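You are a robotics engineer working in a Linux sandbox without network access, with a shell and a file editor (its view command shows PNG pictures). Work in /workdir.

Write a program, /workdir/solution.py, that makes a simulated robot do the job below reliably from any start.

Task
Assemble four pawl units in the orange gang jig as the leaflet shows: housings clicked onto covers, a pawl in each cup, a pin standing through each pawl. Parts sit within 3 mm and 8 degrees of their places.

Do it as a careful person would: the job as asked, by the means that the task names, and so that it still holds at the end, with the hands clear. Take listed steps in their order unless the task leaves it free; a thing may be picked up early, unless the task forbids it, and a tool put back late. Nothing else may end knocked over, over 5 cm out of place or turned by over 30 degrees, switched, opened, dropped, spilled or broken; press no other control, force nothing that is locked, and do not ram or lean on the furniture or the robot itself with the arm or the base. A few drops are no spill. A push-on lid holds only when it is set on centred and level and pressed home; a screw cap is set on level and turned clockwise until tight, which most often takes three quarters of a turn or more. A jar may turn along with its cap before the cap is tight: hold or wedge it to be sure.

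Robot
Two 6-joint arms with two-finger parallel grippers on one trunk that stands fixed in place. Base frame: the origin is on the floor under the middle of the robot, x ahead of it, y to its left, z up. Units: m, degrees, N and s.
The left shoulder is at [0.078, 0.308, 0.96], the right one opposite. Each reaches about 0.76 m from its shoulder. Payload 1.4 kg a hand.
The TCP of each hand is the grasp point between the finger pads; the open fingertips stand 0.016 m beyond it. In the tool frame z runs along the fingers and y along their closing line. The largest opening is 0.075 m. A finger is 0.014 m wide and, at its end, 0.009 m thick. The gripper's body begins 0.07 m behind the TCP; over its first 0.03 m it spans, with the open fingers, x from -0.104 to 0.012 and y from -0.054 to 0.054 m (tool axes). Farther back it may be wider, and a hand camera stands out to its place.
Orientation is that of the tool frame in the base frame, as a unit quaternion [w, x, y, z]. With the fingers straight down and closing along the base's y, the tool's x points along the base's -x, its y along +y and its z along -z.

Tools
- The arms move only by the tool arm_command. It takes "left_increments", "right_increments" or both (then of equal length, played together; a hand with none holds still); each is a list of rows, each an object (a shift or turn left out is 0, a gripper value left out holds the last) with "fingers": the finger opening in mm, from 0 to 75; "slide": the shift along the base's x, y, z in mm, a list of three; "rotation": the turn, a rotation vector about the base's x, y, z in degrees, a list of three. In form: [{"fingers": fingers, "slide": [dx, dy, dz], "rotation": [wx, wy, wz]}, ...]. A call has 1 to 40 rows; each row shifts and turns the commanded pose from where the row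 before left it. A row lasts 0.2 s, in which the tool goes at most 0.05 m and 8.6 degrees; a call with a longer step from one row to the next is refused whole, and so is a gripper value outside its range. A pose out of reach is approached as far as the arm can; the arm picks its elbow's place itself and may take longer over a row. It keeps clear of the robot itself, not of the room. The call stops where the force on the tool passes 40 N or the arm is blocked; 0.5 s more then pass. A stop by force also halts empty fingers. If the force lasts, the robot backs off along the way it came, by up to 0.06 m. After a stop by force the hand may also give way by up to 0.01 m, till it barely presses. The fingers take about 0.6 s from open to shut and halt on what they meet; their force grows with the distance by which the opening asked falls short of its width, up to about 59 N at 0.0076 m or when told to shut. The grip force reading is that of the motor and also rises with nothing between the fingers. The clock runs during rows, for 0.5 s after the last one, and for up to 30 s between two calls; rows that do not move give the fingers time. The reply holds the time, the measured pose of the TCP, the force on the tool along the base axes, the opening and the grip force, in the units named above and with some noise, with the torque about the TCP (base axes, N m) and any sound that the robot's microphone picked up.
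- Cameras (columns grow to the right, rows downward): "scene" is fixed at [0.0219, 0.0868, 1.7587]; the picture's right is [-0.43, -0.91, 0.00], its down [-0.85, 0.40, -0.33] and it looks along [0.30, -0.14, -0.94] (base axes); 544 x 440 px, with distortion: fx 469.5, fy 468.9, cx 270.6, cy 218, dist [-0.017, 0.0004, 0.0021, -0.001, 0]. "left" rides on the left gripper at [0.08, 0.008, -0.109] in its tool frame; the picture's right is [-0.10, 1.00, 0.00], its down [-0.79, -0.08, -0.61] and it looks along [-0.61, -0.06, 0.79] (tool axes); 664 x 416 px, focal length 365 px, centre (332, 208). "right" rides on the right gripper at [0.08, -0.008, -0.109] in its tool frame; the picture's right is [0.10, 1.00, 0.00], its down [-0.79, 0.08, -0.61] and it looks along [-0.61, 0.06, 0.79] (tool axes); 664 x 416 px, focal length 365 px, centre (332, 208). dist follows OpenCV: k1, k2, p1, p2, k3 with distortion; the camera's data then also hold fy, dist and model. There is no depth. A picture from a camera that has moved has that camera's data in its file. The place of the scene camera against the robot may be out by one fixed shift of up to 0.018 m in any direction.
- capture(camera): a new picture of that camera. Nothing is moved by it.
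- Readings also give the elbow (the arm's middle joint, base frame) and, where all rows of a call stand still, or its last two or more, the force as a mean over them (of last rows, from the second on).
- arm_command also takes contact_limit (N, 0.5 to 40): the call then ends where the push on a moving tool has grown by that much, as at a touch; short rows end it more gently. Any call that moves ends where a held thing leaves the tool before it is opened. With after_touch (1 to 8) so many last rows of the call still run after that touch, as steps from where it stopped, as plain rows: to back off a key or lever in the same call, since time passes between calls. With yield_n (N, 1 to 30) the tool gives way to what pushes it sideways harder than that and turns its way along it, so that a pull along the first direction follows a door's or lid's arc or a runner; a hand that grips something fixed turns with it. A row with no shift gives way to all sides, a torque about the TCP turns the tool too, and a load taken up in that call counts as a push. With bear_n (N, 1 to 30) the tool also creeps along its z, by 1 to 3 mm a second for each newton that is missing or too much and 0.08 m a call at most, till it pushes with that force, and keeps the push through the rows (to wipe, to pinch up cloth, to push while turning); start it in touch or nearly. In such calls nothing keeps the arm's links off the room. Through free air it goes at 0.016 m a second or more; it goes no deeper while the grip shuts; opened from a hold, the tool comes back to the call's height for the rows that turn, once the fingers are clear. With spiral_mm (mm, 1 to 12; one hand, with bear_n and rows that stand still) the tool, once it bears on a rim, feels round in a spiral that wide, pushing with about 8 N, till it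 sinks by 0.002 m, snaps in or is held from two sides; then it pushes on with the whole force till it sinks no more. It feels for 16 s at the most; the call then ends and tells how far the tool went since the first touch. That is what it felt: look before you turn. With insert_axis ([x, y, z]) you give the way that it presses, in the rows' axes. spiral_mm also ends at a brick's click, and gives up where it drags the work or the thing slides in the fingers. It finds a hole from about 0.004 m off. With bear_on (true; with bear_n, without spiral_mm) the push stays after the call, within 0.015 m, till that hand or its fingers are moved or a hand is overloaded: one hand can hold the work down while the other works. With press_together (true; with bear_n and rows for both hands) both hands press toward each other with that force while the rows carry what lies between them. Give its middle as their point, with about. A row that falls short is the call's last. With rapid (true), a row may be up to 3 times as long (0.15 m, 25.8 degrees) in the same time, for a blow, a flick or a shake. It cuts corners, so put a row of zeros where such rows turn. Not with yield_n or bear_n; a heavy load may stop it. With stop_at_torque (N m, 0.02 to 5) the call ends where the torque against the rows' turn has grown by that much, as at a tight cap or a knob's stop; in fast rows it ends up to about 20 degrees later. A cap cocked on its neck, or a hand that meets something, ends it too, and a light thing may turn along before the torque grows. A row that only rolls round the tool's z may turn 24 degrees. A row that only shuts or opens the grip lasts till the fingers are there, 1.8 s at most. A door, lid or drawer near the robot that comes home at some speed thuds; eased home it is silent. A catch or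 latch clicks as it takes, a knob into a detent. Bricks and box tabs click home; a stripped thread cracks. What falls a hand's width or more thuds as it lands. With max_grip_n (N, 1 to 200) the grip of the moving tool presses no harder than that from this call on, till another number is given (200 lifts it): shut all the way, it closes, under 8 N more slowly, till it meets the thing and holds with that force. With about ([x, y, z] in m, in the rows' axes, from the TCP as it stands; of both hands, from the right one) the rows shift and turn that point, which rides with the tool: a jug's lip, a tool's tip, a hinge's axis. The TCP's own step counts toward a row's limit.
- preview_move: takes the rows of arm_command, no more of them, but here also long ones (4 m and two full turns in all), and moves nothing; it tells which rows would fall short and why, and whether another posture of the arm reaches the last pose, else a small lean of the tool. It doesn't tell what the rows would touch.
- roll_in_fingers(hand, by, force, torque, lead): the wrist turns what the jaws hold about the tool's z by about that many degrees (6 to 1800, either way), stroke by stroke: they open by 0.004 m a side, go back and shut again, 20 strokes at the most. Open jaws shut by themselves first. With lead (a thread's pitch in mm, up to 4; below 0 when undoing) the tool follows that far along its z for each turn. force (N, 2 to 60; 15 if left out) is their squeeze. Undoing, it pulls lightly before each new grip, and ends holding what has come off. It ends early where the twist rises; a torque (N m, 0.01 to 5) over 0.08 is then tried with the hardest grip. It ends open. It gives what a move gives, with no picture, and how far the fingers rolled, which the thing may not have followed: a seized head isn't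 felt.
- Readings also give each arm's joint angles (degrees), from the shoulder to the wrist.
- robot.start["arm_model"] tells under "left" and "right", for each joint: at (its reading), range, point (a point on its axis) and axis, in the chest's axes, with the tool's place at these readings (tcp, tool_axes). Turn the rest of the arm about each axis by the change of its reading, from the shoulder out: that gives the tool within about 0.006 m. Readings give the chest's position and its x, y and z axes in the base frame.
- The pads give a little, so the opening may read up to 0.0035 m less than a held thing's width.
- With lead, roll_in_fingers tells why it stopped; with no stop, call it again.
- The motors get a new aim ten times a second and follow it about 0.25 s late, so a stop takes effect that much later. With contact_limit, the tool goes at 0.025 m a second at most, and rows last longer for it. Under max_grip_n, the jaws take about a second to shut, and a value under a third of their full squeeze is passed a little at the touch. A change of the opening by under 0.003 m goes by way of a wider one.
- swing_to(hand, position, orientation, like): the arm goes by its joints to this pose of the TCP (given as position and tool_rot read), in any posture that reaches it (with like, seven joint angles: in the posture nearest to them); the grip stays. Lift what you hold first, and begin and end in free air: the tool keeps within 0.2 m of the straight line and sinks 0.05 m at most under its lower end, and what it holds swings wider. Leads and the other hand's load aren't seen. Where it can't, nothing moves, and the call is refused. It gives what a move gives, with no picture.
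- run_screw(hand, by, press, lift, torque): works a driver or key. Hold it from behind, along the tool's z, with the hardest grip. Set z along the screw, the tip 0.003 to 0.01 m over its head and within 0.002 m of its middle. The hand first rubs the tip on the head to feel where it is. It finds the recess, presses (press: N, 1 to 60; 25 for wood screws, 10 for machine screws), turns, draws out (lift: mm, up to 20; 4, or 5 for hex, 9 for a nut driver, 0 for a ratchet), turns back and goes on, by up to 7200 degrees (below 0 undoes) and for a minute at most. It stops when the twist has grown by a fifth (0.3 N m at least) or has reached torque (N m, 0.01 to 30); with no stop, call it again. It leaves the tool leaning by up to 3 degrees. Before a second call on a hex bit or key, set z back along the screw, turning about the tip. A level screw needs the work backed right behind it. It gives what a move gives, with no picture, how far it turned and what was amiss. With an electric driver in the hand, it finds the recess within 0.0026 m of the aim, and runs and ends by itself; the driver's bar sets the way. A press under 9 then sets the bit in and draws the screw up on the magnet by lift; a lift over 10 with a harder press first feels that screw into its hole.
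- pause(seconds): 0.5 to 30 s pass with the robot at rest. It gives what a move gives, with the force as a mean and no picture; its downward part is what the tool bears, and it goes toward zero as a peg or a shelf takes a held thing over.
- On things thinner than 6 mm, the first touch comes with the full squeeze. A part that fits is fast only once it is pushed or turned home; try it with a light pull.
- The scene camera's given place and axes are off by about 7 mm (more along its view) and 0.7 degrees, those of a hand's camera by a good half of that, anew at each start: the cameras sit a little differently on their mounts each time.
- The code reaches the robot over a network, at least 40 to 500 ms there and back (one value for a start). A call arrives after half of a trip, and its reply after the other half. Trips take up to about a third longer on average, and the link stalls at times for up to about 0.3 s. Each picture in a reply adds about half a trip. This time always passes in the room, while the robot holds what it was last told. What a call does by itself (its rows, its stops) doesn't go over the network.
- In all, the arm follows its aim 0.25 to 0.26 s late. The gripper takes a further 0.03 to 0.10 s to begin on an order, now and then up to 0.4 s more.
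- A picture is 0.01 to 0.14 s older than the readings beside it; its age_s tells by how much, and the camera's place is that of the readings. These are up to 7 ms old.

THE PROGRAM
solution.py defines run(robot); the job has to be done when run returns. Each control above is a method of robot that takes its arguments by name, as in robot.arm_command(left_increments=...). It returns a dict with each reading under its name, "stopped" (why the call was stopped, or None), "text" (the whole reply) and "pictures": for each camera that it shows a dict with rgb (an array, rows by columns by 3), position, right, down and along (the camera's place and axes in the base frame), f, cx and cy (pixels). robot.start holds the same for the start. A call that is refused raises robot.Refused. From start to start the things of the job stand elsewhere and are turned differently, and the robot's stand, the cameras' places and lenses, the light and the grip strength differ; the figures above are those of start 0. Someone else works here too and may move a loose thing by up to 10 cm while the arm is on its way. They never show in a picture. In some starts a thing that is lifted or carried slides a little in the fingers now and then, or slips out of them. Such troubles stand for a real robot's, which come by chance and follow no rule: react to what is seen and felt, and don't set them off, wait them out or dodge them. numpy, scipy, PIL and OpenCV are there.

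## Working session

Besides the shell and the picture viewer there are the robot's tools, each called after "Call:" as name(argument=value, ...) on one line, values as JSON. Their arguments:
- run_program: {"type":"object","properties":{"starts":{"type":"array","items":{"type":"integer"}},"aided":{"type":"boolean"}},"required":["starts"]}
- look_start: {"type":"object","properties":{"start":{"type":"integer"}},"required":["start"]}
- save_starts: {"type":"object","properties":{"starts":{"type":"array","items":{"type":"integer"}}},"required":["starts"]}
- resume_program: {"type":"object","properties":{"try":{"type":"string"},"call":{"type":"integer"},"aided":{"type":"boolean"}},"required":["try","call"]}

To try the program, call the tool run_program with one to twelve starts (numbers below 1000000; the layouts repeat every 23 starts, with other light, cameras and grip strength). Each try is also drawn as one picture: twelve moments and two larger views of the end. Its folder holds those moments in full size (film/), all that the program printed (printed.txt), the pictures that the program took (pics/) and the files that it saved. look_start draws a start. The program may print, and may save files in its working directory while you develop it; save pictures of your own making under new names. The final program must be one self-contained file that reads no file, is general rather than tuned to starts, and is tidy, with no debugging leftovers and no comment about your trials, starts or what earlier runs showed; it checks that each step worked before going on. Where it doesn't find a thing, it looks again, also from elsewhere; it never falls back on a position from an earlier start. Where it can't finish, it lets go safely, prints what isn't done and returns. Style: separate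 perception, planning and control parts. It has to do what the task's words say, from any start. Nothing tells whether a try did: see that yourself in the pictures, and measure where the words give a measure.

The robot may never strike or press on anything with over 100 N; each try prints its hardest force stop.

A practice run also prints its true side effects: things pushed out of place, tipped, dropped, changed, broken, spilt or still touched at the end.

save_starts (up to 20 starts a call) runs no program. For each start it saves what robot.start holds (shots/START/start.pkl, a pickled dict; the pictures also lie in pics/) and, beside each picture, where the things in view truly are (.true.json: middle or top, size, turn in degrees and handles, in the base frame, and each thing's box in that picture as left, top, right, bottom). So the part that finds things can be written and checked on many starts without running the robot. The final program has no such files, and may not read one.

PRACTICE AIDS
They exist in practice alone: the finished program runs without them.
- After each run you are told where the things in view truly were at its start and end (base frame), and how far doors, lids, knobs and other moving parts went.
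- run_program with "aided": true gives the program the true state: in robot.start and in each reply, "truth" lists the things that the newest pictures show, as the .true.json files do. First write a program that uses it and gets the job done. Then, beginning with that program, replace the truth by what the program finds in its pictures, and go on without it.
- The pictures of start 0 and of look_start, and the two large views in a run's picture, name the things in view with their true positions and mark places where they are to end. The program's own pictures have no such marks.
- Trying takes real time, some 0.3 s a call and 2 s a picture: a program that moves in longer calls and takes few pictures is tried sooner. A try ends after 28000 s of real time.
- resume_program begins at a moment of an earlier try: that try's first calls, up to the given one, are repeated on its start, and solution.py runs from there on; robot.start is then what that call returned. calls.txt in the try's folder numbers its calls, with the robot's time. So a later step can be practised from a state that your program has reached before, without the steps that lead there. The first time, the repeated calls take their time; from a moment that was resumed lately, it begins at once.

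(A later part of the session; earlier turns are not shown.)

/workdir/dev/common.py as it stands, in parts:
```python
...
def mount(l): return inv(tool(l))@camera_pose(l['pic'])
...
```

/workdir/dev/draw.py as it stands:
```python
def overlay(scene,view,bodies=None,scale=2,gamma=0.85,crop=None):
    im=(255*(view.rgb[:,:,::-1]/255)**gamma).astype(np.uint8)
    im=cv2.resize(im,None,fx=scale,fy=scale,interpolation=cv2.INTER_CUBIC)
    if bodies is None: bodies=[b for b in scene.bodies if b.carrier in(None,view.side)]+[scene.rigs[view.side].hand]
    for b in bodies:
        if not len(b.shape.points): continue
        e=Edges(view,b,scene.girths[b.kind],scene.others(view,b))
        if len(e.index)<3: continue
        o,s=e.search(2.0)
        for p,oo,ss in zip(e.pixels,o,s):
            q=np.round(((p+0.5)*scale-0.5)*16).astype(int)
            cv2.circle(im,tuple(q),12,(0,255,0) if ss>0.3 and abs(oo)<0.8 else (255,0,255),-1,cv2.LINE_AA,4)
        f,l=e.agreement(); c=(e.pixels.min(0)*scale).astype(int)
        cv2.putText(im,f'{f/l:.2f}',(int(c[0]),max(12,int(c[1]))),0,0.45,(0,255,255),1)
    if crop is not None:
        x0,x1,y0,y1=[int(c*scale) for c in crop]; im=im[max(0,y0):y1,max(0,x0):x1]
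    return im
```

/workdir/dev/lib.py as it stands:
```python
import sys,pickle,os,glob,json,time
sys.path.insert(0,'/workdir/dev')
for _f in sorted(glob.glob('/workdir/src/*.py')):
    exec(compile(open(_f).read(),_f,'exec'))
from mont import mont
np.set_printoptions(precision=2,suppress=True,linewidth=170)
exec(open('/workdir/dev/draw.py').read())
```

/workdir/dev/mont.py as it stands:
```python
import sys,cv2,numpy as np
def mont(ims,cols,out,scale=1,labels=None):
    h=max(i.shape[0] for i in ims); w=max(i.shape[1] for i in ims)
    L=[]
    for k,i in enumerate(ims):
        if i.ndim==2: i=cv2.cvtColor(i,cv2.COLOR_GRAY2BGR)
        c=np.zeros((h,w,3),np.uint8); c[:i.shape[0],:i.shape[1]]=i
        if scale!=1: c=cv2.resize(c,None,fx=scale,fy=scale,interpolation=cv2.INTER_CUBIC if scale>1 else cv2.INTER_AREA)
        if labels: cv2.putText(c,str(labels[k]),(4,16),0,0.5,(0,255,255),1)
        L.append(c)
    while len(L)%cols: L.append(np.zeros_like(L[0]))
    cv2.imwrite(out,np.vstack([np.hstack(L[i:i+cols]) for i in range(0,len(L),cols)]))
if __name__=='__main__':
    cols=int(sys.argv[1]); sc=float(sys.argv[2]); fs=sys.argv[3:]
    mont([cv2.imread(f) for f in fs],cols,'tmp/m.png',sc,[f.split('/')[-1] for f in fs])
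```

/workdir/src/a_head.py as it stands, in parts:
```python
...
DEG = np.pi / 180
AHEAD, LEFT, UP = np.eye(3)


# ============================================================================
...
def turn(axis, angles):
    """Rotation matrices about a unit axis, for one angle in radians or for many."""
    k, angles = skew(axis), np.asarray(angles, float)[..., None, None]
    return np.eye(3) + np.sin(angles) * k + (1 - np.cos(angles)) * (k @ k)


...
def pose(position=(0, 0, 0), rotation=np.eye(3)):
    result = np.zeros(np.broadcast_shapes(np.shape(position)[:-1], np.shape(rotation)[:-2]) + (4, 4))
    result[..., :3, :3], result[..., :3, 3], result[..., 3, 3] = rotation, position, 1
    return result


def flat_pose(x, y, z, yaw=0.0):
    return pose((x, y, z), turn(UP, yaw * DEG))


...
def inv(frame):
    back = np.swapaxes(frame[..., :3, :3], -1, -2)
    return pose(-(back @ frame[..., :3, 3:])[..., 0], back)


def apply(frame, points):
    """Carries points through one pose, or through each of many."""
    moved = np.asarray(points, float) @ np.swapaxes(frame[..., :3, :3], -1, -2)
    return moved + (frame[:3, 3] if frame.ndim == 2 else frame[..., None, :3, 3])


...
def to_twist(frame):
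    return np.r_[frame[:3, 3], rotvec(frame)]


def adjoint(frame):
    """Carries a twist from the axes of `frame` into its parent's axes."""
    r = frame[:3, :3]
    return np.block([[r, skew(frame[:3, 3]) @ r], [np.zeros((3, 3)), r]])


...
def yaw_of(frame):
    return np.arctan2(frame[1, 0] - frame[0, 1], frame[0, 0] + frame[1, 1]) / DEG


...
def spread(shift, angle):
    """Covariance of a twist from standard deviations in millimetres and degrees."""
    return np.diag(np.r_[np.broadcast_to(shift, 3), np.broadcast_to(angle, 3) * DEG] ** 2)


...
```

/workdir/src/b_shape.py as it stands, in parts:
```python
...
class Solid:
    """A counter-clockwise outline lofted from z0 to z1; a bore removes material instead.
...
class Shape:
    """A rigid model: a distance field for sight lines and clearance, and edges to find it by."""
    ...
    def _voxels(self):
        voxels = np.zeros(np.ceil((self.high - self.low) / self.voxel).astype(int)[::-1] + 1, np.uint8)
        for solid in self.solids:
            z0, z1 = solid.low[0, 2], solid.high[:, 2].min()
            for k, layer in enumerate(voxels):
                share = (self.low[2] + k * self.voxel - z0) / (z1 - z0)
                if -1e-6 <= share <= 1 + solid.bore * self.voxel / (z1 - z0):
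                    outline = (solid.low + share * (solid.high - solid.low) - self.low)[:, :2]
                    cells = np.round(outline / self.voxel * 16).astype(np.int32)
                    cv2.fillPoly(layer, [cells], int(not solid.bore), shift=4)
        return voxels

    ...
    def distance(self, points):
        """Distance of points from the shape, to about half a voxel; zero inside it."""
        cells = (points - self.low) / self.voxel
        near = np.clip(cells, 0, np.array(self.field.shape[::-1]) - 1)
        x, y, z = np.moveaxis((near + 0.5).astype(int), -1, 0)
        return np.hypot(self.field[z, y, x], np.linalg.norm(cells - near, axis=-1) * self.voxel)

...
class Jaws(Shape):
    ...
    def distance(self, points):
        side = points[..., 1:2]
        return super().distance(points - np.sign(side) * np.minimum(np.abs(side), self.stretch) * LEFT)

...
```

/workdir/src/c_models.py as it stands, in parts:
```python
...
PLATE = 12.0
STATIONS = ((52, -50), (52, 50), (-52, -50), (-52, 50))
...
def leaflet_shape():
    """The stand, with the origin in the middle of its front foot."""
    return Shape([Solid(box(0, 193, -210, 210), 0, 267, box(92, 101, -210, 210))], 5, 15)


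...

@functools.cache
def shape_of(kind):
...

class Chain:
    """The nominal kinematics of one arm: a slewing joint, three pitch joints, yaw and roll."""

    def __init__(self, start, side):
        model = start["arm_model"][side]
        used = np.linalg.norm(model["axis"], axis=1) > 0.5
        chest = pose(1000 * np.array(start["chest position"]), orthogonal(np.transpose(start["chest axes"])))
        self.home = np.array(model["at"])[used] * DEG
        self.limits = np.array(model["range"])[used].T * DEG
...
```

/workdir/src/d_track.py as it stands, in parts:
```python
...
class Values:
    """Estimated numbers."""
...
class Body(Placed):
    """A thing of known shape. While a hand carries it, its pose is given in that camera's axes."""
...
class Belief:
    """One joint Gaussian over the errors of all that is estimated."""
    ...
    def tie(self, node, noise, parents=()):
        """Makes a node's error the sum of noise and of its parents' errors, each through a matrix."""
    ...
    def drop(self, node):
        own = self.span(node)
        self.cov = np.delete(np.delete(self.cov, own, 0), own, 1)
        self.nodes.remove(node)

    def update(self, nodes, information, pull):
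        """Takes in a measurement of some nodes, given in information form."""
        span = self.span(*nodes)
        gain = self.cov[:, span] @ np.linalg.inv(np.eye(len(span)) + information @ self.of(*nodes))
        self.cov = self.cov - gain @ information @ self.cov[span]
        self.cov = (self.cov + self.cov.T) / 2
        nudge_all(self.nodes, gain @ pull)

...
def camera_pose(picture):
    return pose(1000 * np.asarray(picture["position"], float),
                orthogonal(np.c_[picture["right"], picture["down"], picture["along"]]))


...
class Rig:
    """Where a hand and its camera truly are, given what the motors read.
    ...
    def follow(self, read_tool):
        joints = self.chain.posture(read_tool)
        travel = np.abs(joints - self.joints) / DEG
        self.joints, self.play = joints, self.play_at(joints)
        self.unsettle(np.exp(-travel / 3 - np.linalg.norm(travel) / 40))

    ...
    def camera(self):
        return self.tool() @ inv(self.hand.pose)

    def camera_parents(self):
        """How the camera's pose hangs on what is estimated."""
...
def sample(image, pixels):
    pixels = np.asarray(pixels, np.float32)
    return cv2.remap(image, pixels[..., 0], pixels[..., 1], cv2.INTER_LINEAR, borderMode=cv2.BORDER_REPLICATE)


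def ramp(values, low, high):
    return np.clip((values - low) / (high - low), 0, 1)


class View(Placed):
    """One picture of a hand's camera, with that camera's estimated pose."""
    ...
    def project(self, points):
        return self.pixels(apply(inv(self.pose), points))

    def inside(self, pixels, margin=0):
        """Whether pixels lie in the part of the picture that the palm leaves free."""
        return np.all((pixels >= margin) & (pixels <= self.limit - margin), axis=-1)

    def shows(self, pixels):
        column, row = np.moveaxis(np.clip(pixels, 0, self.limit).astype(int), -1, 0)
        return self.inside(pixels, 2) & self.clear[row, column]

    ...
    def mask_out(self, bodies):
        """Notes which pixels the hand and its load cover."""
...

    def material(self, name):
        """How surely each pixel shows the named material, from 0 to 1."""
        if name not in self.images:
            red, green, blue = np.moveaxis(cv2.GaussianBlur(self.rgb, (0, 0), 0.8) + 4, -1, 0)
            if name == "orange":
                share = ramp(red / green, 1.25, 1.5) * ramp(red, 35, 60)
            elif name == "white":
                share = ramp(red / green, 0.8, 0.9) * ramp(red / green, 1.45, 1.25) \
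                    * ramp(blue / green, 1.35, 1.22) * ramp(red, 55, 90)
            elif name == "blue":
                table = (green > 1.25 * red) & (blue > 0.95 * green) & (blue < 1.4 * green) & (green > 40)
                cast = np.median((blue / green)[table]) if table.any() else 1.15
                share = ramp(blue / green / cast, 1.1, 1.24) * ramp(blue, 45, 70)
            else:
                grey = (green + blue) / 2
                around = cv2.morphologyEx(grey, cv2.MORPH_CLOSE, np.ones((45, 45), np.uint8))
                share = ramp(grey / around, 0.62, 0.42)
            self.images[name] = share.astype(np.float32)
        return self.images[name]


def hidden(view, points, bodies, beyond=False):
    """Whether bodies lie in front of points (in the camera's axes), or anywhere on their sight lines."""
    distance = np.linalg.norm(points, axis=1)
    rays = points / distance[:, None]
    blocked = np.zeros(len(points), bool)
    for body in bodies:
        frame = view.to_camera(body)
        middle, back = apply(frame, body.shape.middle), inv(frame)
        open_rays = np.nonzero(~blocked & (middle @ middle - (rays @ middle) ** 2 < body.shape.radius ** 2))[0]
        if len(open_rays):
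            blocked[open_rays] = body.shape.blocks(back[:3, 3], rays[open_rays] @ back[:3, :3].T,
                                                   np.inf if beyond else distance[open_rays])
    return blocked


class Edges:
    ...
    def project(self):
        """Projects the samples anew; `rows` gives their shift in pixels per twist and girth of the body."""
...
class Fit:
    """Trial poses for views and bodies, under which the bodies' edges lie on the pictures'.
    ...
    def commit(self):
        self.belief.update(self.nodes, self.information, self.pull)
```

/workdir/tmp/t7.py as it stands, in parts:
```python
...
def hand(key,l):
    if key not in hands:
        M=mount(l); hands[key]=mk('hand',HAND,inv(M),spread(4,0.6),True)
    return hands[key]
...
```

View /workdir/tmp/a.png

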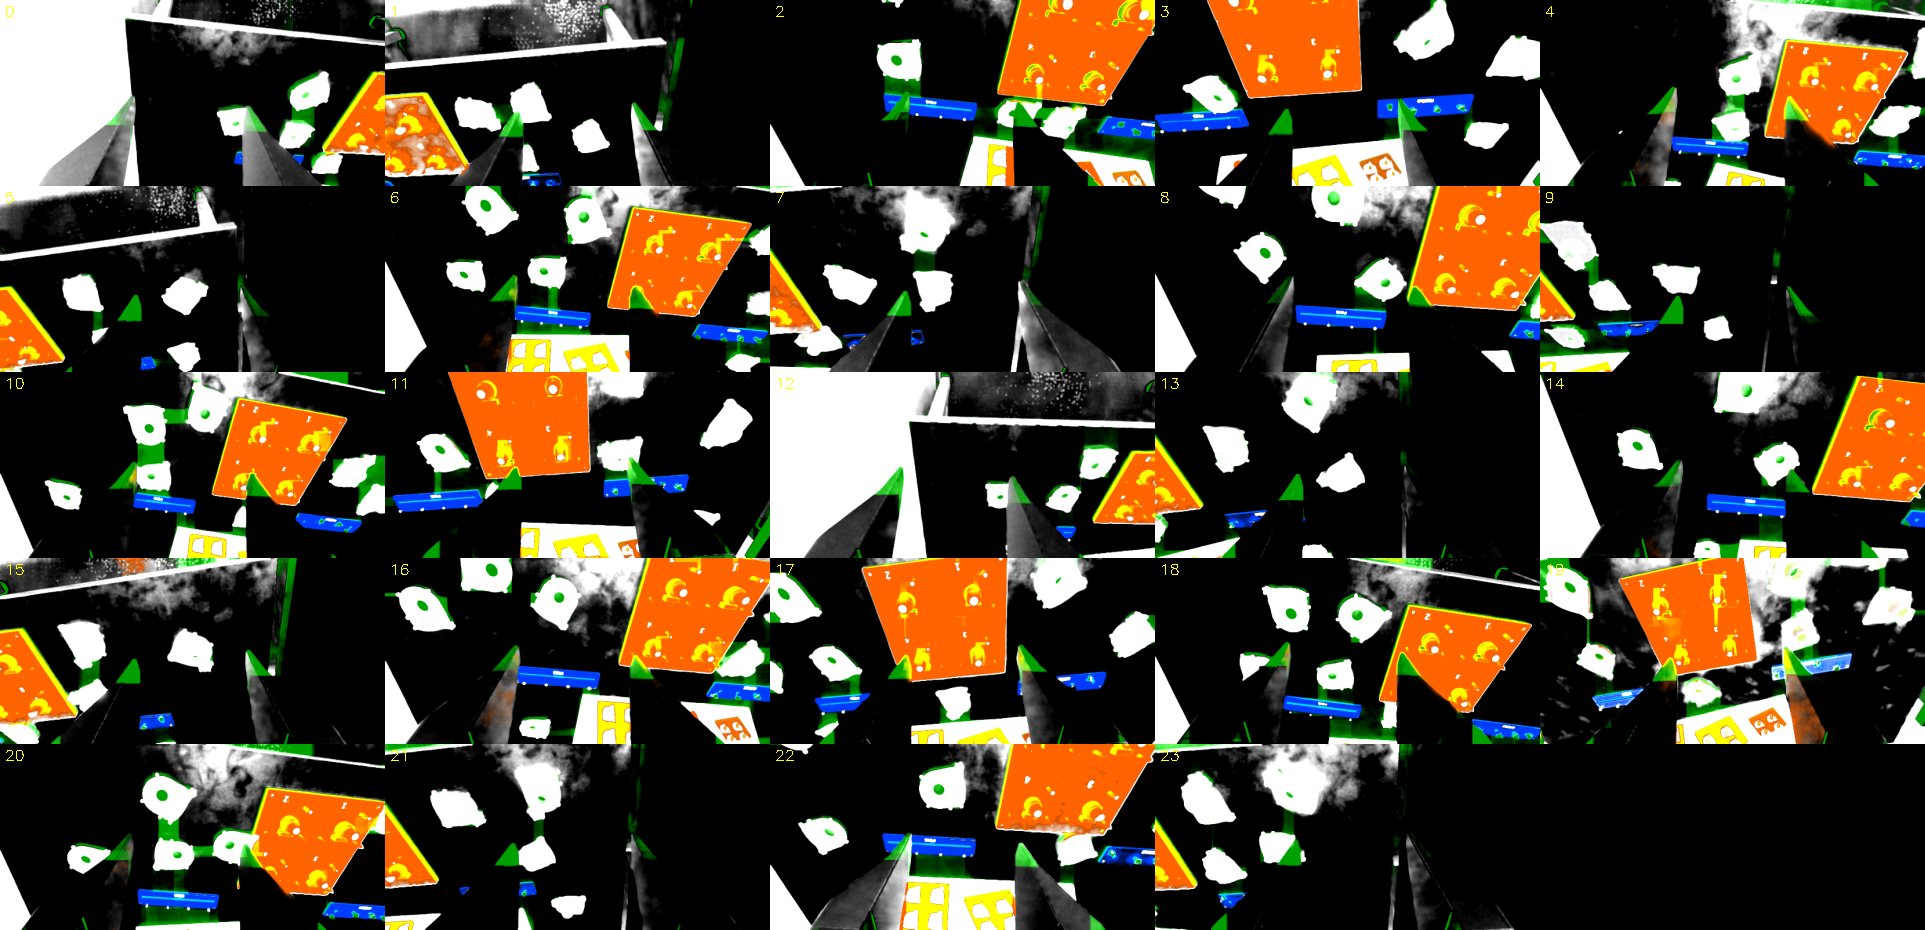

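```bash
cd /workdir && python3 - <<'E'
s=open('/workdir/src/d_track.py').read()
a=s.index("    def material(self, name):"); b=s.index("def hidden(")
s=s[:a]+'''    def material(self, name):
        """A picture that steps up by about one where the named material begins."""
        if (name, "material") not in self.images:
            colours = cv2.GaussianBlur(self.rgb, (0, 0), 0.7) + 4
            red, green, blue = np.moveaxis(colours, -1, 0)
            if name == "orange":
                image = ramp(red / green, 1.25, 1.5) * ramp(red, 35, 60)
            elif name == "white":
                image = np.log(np.maximum(colours.min(-1), 50))
            elif name == "blue":
                table = (green > 1.2 * red) & (blue > 0.95 * green) & (blue < 1.4 * green) & (green > 40)
                cast = np.median((blue / green)[table]) if table.any() else 1.15
                image = ramp(blue / green / cast, 1.08, 1.22) * ramp(blue, 45, 70)
            else:
                grey = np.minimum((green + blue) / 2, 130)
                image = ramp(grey / cv2.morphologyEx(grey, cv2.MORPH_CLOSE, np.ones((49, 49), np.uint8)), 0.65, 0.4)
            self.images[name, "material"] = image.astype(np.float32)
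        return self.images[name, "material"]


'''+s[b:]
open('/workdir/src/d_track.py','w').write(s)
s=open('/workdir/src/c_models.py').read()
s=s.replace('''    return Shape([Solid(box(0, 193, -210, 210), 0, 267, box(92, 101, -210, 210))], 5, 15)''','''    foot = Solid(np.roll(box(0, 30, -210, 210), 2, 0), 0, 1, rim="white", marked=3)
    return Shape([Solid(box(8, 193, -202, 202), 0, 267, box(92, 101, -202, 202)), foot], 4, 8)''')
s=s.replace('''share = (self.low[2]''','''share = (self.low[2]''')
open('/workdir/src/c_models.py','w').write(s)
E
cat > src/e_scene.py <<'E'


class Scene:
    """All that is known of the table and of the two hands."""

    def __init__(self, start):
        self.belief, self.bodies, self.views, self.girths = Belief(), [], [], {}
        self.rigs = {side: Rig(self.belief, start, side) for side in SIDES}
        for kind in SHAPES:
            self.girths[kind] = Values([0.0])
            self.belief.tie(self.girths[kind], np.diag([0.15 ** 2]))

    def all(self, *kinds):
        return [body for body in self.bodies if body.kind in kinds]

    def one(self, kind):
        return next(iter(self.all(kind)), None)

    def standing(self):
        return [body for body in self.bodies if not body.carrier]

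    def others(self, view, body):
        """The bodies that may hide this one in a view."""
        if not body.carrier:
            return [other for other in self.standing() if other is not body and other.kind != "leaflet"]
        rig = self.rigs[view.side]
        return [other for other in (rig.hand, rig.held) if other not in (body, None)]

    def put(self, body, frame, noise, parents=()):
        """Gives a body a new pose, whose error hangs on those of the parents."""
        body.pose = frame
        self.belief.tie(body, noise, parents)
        if body not in self.bodies:
            self.bodies.append(body)

    def put_on(self, body, support, relative, noise):
        self.put(body, support.pose @ relative, noise, [(support, adjoint(inv(relative)))])

    def put_seen(self, body, frame, view, noise):
        """Enters a body at the height of `frame` on the sight line from a view."""
        to_world = np.kron(np.eye(2), frame[:3, :3])
        ray = frame[:3, 3] - view.pose[:3, 3]
        level = np.diag([1.0, 1, 1, 0, 0, 1])
        level[:3, 2] -= ray / ray[2]
        self.put(body, frame, to_world.T @ noise @ to_world,
                 [(view, to_world.T @ level @ to_world @ adjoint(inv(frame) @ view.pose))])

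    def forget(self, body):
        self.bodies.remove(body)
        self.belief.drop(body)

    def observe(self, side, picture):
        """Takes a picture in: first the fingers or what they hold, then all that stands in view."""
        rig = self.rigs[side]
        rig.follow(camera_pose(picture) @ inv(rig.mount))
        view = View(picture, rig.camera(), side)
        self.belief.tie(view, spread(0.1, 0.02), rig.camera_parents())
        self.views.append(view)
        if len(self.views) > 16:
            self.belief.drop(self.views.pop(0))
        self.track(view, [rig.held or rig.hand])
        view.mask_out([body for body in (rig.hand, rig.held) if body])
        self.track(view, [body for body in self.standing() if worth_tracking(view, body)])
        return view

    def track(self, view, bodies):
        """Fits bodies to a view, leaving out those that the picture doesn't bear out."""
        while bodies:
            fit = Fit(self, [view], bodies)
            view.scores.update({body: (fit.shares[body], fit.lengths[body]) for body in bodies})
            kept = [body for body in bodies if fit.shares[body] > 0.4]
            if not any(fit.lengths[body] for body in bodies if body not in kept):
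                fit.commit()
                return
            bodies = kept

    def adopt(self, views, guesses, least_share, least_length):
        """Enters the best of some guesses (kind, pose, noise) at one new body, if the views bear it out."""
        def tried(kind, frame, noise):
            body = Body(kind, frame)
            self.put_seen(body, frame, views[-1], noise)
            return body, Fit(self, views, [body])

        merits = []
        for guess in guesses:
            body, fit = tried(*guess)
            good = fit.shares[body] > least_share and fit.lengths[body] > least_length
            merits.append(good * fit.shares[body] * fit.lengths[body] ** 0.25)
            self.forget(body)
        if max(merits, default=0) == 0:
            return None
        body, fit = tried(*guesses[np.argmax(merits)])
        fit.commit()
        views[-1].scores[body] = fit.shares[body], fit.lengths[body]
        return body


def worth_tracking(view, body):
    middle = apply(inv(view.pose), body.middle)
    reach = 260 if body.shape.radius < 20 else 520
    return body.kind != "leaflet" and 20 < middle[2] and np.linalg.norm(middle) < reach + body.shape.radius \
        and view.inside(view.pixels(middle), -body.shape.radius * view.focal / middle[2])


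def outline_field(views, material, height, cell):
    """The directions in which a material begins, on a level plane, and the plane's points."""
    xs, ys = np.arange(130, 860, cell), np.arange(-680, 680, cell)
    points = np.stack([*np.meshgrid(xs, ys, indexing="ij"), np.full((len(xs), len(ys)), height)], -1)
    total, count = 0, 0
    for view in views:
        pixels = view.project(points)
        seen = view.shows(pixels) & (np.linalg.norm(points - view.pose[:3, 3], axis=-1) < 640)
        level = sample(view.material(material), pixels)
        slope = np.stack([ndimage.gaussian_filter(level, 1.2, order=order) for order in ((1, 0), (0, 1))], -1)
        total = total + slope / (np.linalg.norm(slope, axis=-1, keepdims=True) + 0.04) * seen[..., None]
        count = count + seen
    return (total / np.maximum(count, 1)[..., None]).astype(np.float32), points


def find_outlines(views, kind, material, height, cell, yaws, least):
    """Yields places where the pictures show a shape's outline, best first, each as its likeliest poses."""
    field, points = outline_field(views, material, height, cell)
    shape = shape_of(kind)
    rim = shape.rim & (shape.cues == material) & (np.abs(shape.points[:, 2] - height) < 6)
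    half = int(np.linalg.norm(shape.points[rim, :2], axis=1).max() / cell) + 2
    padded, scores = np.pad(field, ((half, half), (half, half), (0, 0))), []
    for rotation in turn(UP, yaws * DEG):
        stencil = np.zeros((2 * half + 1, 2 * half + 1, 2), np.float32)
        cells = np.round(shape.points[rim] @ rotation[:2].T / cell).astype(int) + half
        np.add.at(stencil, tuple(cells.T), -shape.first[rim] @ rotation[:2].T * shape.length[rim, None])
        scores.append(cv2.matchTemplate(padded, stencil, cv2.TM_CCORR) / shape.length[rim].sum())
    scores = np.array(scores)
    for _ in range(6):
        if scores.max() < least:
            return
        place = np.unravel_index(scores.argmax(), scores.shape)[1:]
        near = np.linalg.norm(points - points[place], axis=-1) < 45
        local, frames = scores[:, near], []
        for _ in range(2):
            k, cell_index = np.unravel_index(local.argmax(), local.shape)
            frames.append(flat_pose(*points[near][cell_index, :2], 0, yaws[k]))
            local[np.abs((yaws - yaws[k] + 180) % 360 - 180) < 25] = -1
        scores[:, near] = -1
        yield frames


def is_taken(scene, point, margin):
    """Whether a point on the table lies near the middle of a known shell, or under a fixture."""
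    return any(np.linalg.norm((body.middle - point)[:2]) < 45 for body in scene.all("cover", "housing")
               if not body.carrier) or \
        any(body.shape.distance(apply(inv(body.pose), point)) < margin
            for body in scene.all("jig", "strip", "rack", "leaflet"))


def discover(scene, view):
    """Looks in one view for the fixtures, covers and housings that are still unknown."""
    def on_table(shift, angle):
        return spread((shift, shift, 0.2), (0.15, 0.15, angle))

    if not scene.one("jig"):
        for frames in find_outlines([view], "jig", "orange", PLATE, 6, np.arange(-45, 45, 5), 0.4):
            guesses = [("jig", frames[0] @ flat_pose(0, 0, 0, yaw), on_table(6, 3)) for yaw in (0, 90, 180, 270)]
            if scene.adopt([view], guesses, 0.6, 900):
                break
    if not (scene.one("strip") and scene.one("rack")):
        for frames in find_outlines([view], "strip", "blue", 7, 3, np.arange(-90, 90, 4), 0.55):
            if not is_taken(scene, frames[0][:3, 3], 30):
                scene.adopt([view], [(kind, frames[0] @ flat_pose(0, 0, 0, yaw), on_table(4, 3))
                                     for kind in ("strip", "rack") for yaw in (0, 180)], 0.6, 200)
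    if len(scene.all("cover", "housing")) < 2 * len(STATIONS):
        for frames in find_outlines([view], "cover", "white", 14, 2.5, np.arange(-180, 180, 10), 0.42):
            if not is_taken(scene, frames[0][:3, 3], 15):
                scene.adopt([view], [(kind, frame, on_table(4, 6))
                                     for kind in ("cover", "housing") for frame in frames], 0.6, 130)


def discover_leaflet(scene, views):
    for frames in find_outlines(views, "leaflet", "white", 1, 5, np.arange(-30, 31, 3), 0.35):
        if frames[0][0, 3] > 450:
            scene.put(Body("leaflet", frames[0]), frames[0], spread(5, 2))
            return
E
python3 - <<'E'
s=open('/workdir/src/c_models.py').read()
a=s.index("@functools.cache"); b=s.index("class Chain")
s=s[:a]+'''SHAPES = {"hand": hand_shape, "jig": jig_shape, "strip": strip_shape, "rack": rack_shape,
          "leaflet": leaflet_shape, "cover": cover_shape, "housing": housing_shape,
          "pawl": pawl_shape, "pin": pin_shape}


@functools.cache
def shape_of(kind):
    return SHAPES[kind]()


'''+s[b:]
open('/workdir/src/c_models.py','w').write(s)
s=open('/workdir/src/a_head.py').read()
s=s.replace("AHEAD, LEFT, UP = np.eye(3)\n","AHEAD, LEFT, UP = np.eye(3)\nSIDES = (\"left\", \"right\")\n")
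open('/workdir/src/a_head.py','w').write(s)
E
cat > tmp/w3.py <<'E'
exec(open('dev/lib.py').read())
ims=[];lab=[]
for s in map(int,sys.argv[1:]):
    st=pickle.load(open(f'shots/{s}/start.pkl','rb'))
    sc=Scene(st); t=time.time()
    for side in SIDES:
        v=sc.observe(side,st['pictures'][side]); discover(sc,v)
        ims.append(overlay(sc,v,scale=1)[:330]); lab.append(s)
    discover_leaflet(sc,sc.views)
    print(s,round(time.time()-t,1),[(b.kind,b.middle[:2].round().tolist(),round(yaw_of(b.pose))) for b in sc.bodies])
mont(ims,3,'tmp/a.png',1,labels=lab)
E
python3 tmp/w3.py 2 4 6 11 17 19
```

```text
2 8.2 [('housing', [331.0, 328.0], -19), ('jig', [344.0, -33.0], -1), ('rack', [495.0, -256.0], 0), ('cover', [402.0, -304.0], 97), ('housing', [498.0, 8.0], -5), ('leaflet', [671.0, 45.0], -3)]
4 6.3 [('housing', [319.0, 445.0], -34), ('jig', [403.0, 110.0], -3), ('rack', [544.0, -117.0], 177), ('cover', [363.0, -58.0], 111), ('cover', [474.0, -66.0], -155), ('housing', [447.0, 265.0], -7)]
6 6.3 [('housing', [650.0, 325.0], 73), ('housing', [308.0, 181.0], 128), ('housing', [297.0, 320.0], -130), ('jig', [391.0, 20.0], -1), ('rack', [540.0, -203.0], 0), ('cover', [317.0, -154.0], 30), ('cover', [419.0, -215.0], 93), ('cover', [445.0, -374.0], 93), ('cover', [316.0, -312.0], 43), ('leaflet', [685.0, -75.0], 9)]
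11 9.2 [('jig', [342.0, 72.0], 1), ('rack', [500.0, -144.0], 2), ('cover', [391.0, -88.0], 17), ('housing', [375.0, 422.0], 153), ('housing', [417.0, 231.0], 91), ('strip', [491.0, 293.0], 1), ('cover', [344.0, -208.0], -146), ('cover', [397.0, -340.0], -45), ('cover', [497.0, -7.0], -111), ('leaflet', [690.0, 115.0], -9)]
17 9.3 [('jig', [384.0, 65.0], -1), ('cover', [424.0, -150.0], 19), ('housing', [562.0, 57.0], -169), ('cover', [304.0, -162.0], 13), ('housing', [331.0, 239.0], 35), ('housing', [445.0, 386.0], 43), ('rack', [532.0, -159.0], -1), ('leaflet', [732.0, -5.0], 0)]
19 7.1 [('jig', [390.0, 73.0], 2), ('cover', [295.0, -118.0], -31), ('cover', [428.0, -147.0], -40), ('cover', [557.0, 36.0], 33), ('housing', [417.0, 436.0], -95), ('housing', [439.0, 263.0], 19), ('housing', [325.0, 247.0], -13), ('rack', [549.0, -142.0], 2), ('strip', [535.0, 295.0], 2), ('cover', [370.0, -286.0], -98), ('leaflet', [746.0, 40.0], 6)]
```

View /workdir/tmp/a.png

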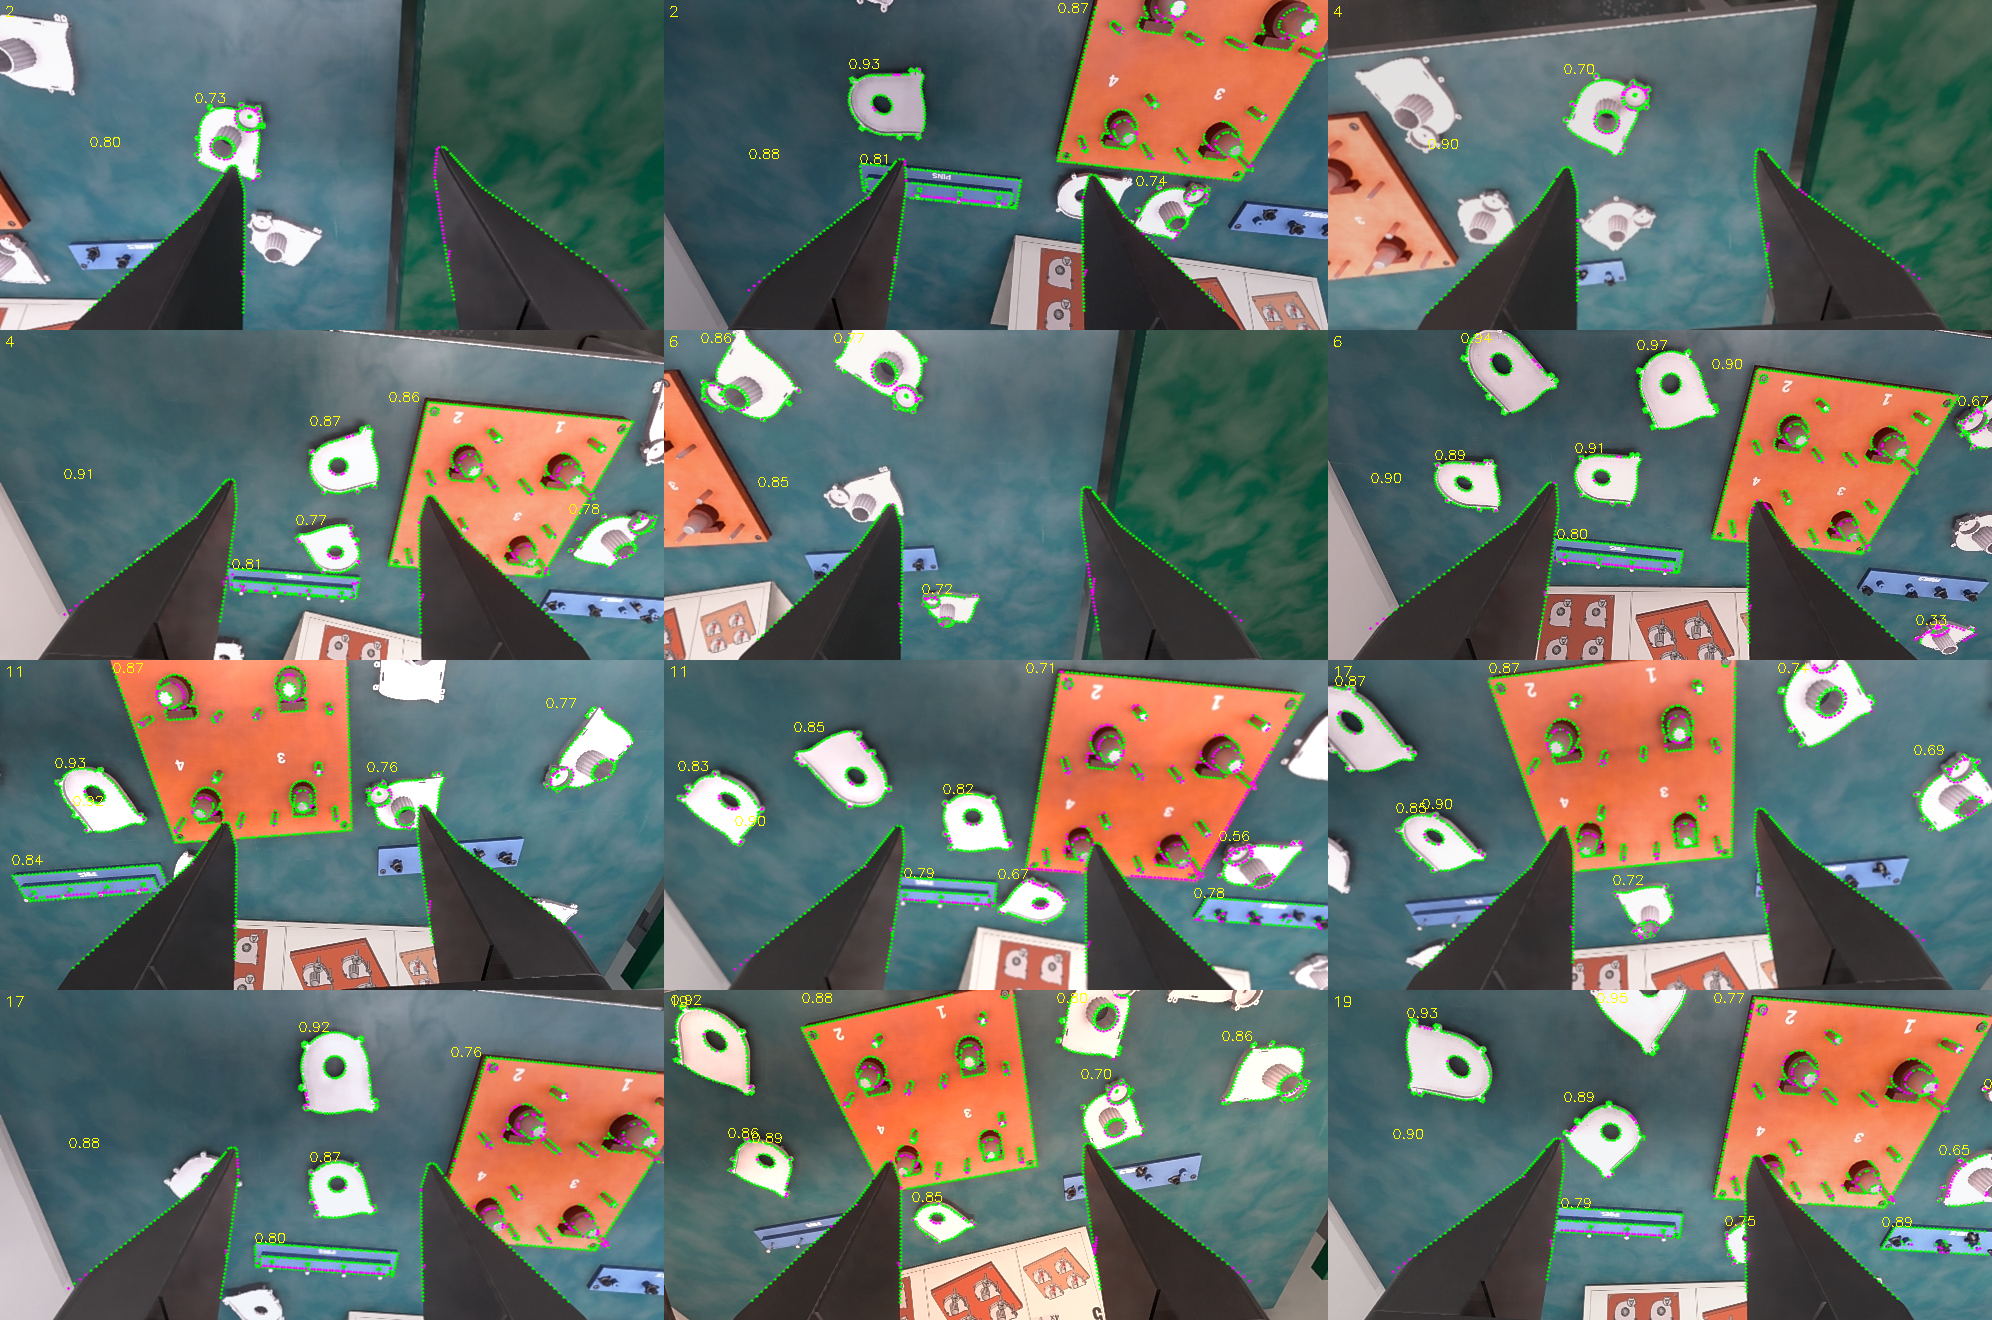

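```bash
cd /workdir && cat > tmp/w4.py <<'E'
exec(open('dev/lib.py').read())
Fit.REACHES=eval(sys.argv[1])
ims=[];lab=[]
for s in map(int,sys.argv[2:]):
    st=pickle.load(open(f'shots/{s}/start.pkl','rb'))
    sc=Scene(st); t=time.time()
    for side in SIDES:
        v=sc.observe(side,st['pictures'][side]); discover(sc,v)
        print(s,side,{b.kind:np.round(x,2).tolist() for b,x in v.scores.items() if b.kind in('jig','hand')},sc.rigs[side].errors.values[0]/DEG,sc.rigs[side].table.values,to_twist(sc.rigs[side].mount@sc.rigs[side].hand.pose)*np.r_[1,1,1,[57.3]*3])
    ims.append(overlay(sc,v,scale=2.5,crop=(300,664,0,280))); lab.append(s)
mont(ims,2,'tmp/a.png',1,labels=lab)
E
python3 tmp/w4.py "(9,7,5,3.5,2.5,2,2)" 11 19;python3 tmp/w4.py "(16,16,12,12,9,9,7,7,5,5,3.5,2.5,2,2)" 11 19
```

```text
11 left {'hand': [0.91, 705.23], 'jig': [0.88, 1869.0]} [-0.28  0.49  0.78  1.4   0.93  0.28] [735.01] [ 3.96 -2.82 -0.33  0.03  0.27  0.16]
11 right {'hand': [0.9, 682.83], 'jig': [0.72, 2085.0]} [ 0.81 -0.05 -0.24 -0.92  1.88  1.05] [745.57] [-2.43  1.23 -4.04 -0.14  0.13  0.16]
19 left {'hand': [0.9, 711.22], 'jig': [0.89, 1887.0]} [ 0.1   0.02 -0.17 -0.46  2.39 -0.05] [742.29] [ 1.72 -2.58 -3.08  0.23  0.58 -0.28]
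19 right {'hand': [0.9, 700.68], 'jig': [0.79, 2022.0]} [-0.4   0.61 -0.42 -0.25  0.07 -0.28] [738.34] [ 2.68 -0.92  0.12  0.01  0.5  -0.02]
11 left {'hand': [0.91, 704.39], 'jig': [0.87, 1863.0]} [-0.26  0.49  0.77  1.39  0.92  0.27] [735.] [ 3.96 -2.82 -0.35  0.03  0.27  0.15]
11 right {'hand': [0.9, 682.26], 'jig': [0.72, 2100.0]} [ 0.8   0.05 -0.35 -0.98  1.86  0.85] [745.17] [-2.43  1.23 -4.05 -0.14  0.12  0.16]
19 left {'hand': [0.89, 708.9], 'jig': [0.89, 1863.0]} [ 0.03  0.02 -0.15 -0.45  2.38 -0.01] [742.34] [ 1.73 -2.58 -3.04  0.23  0.59 -0.29]
19 right {'hand': [0.9, 711.52], 'jig': [0.78, 2007.0]} [-0.18  0.66 -0.48 -0.27  0.06 -0.14] [738.02] [ 2.67 -0.91  0.14  0.01  0.49 -0.02]
```

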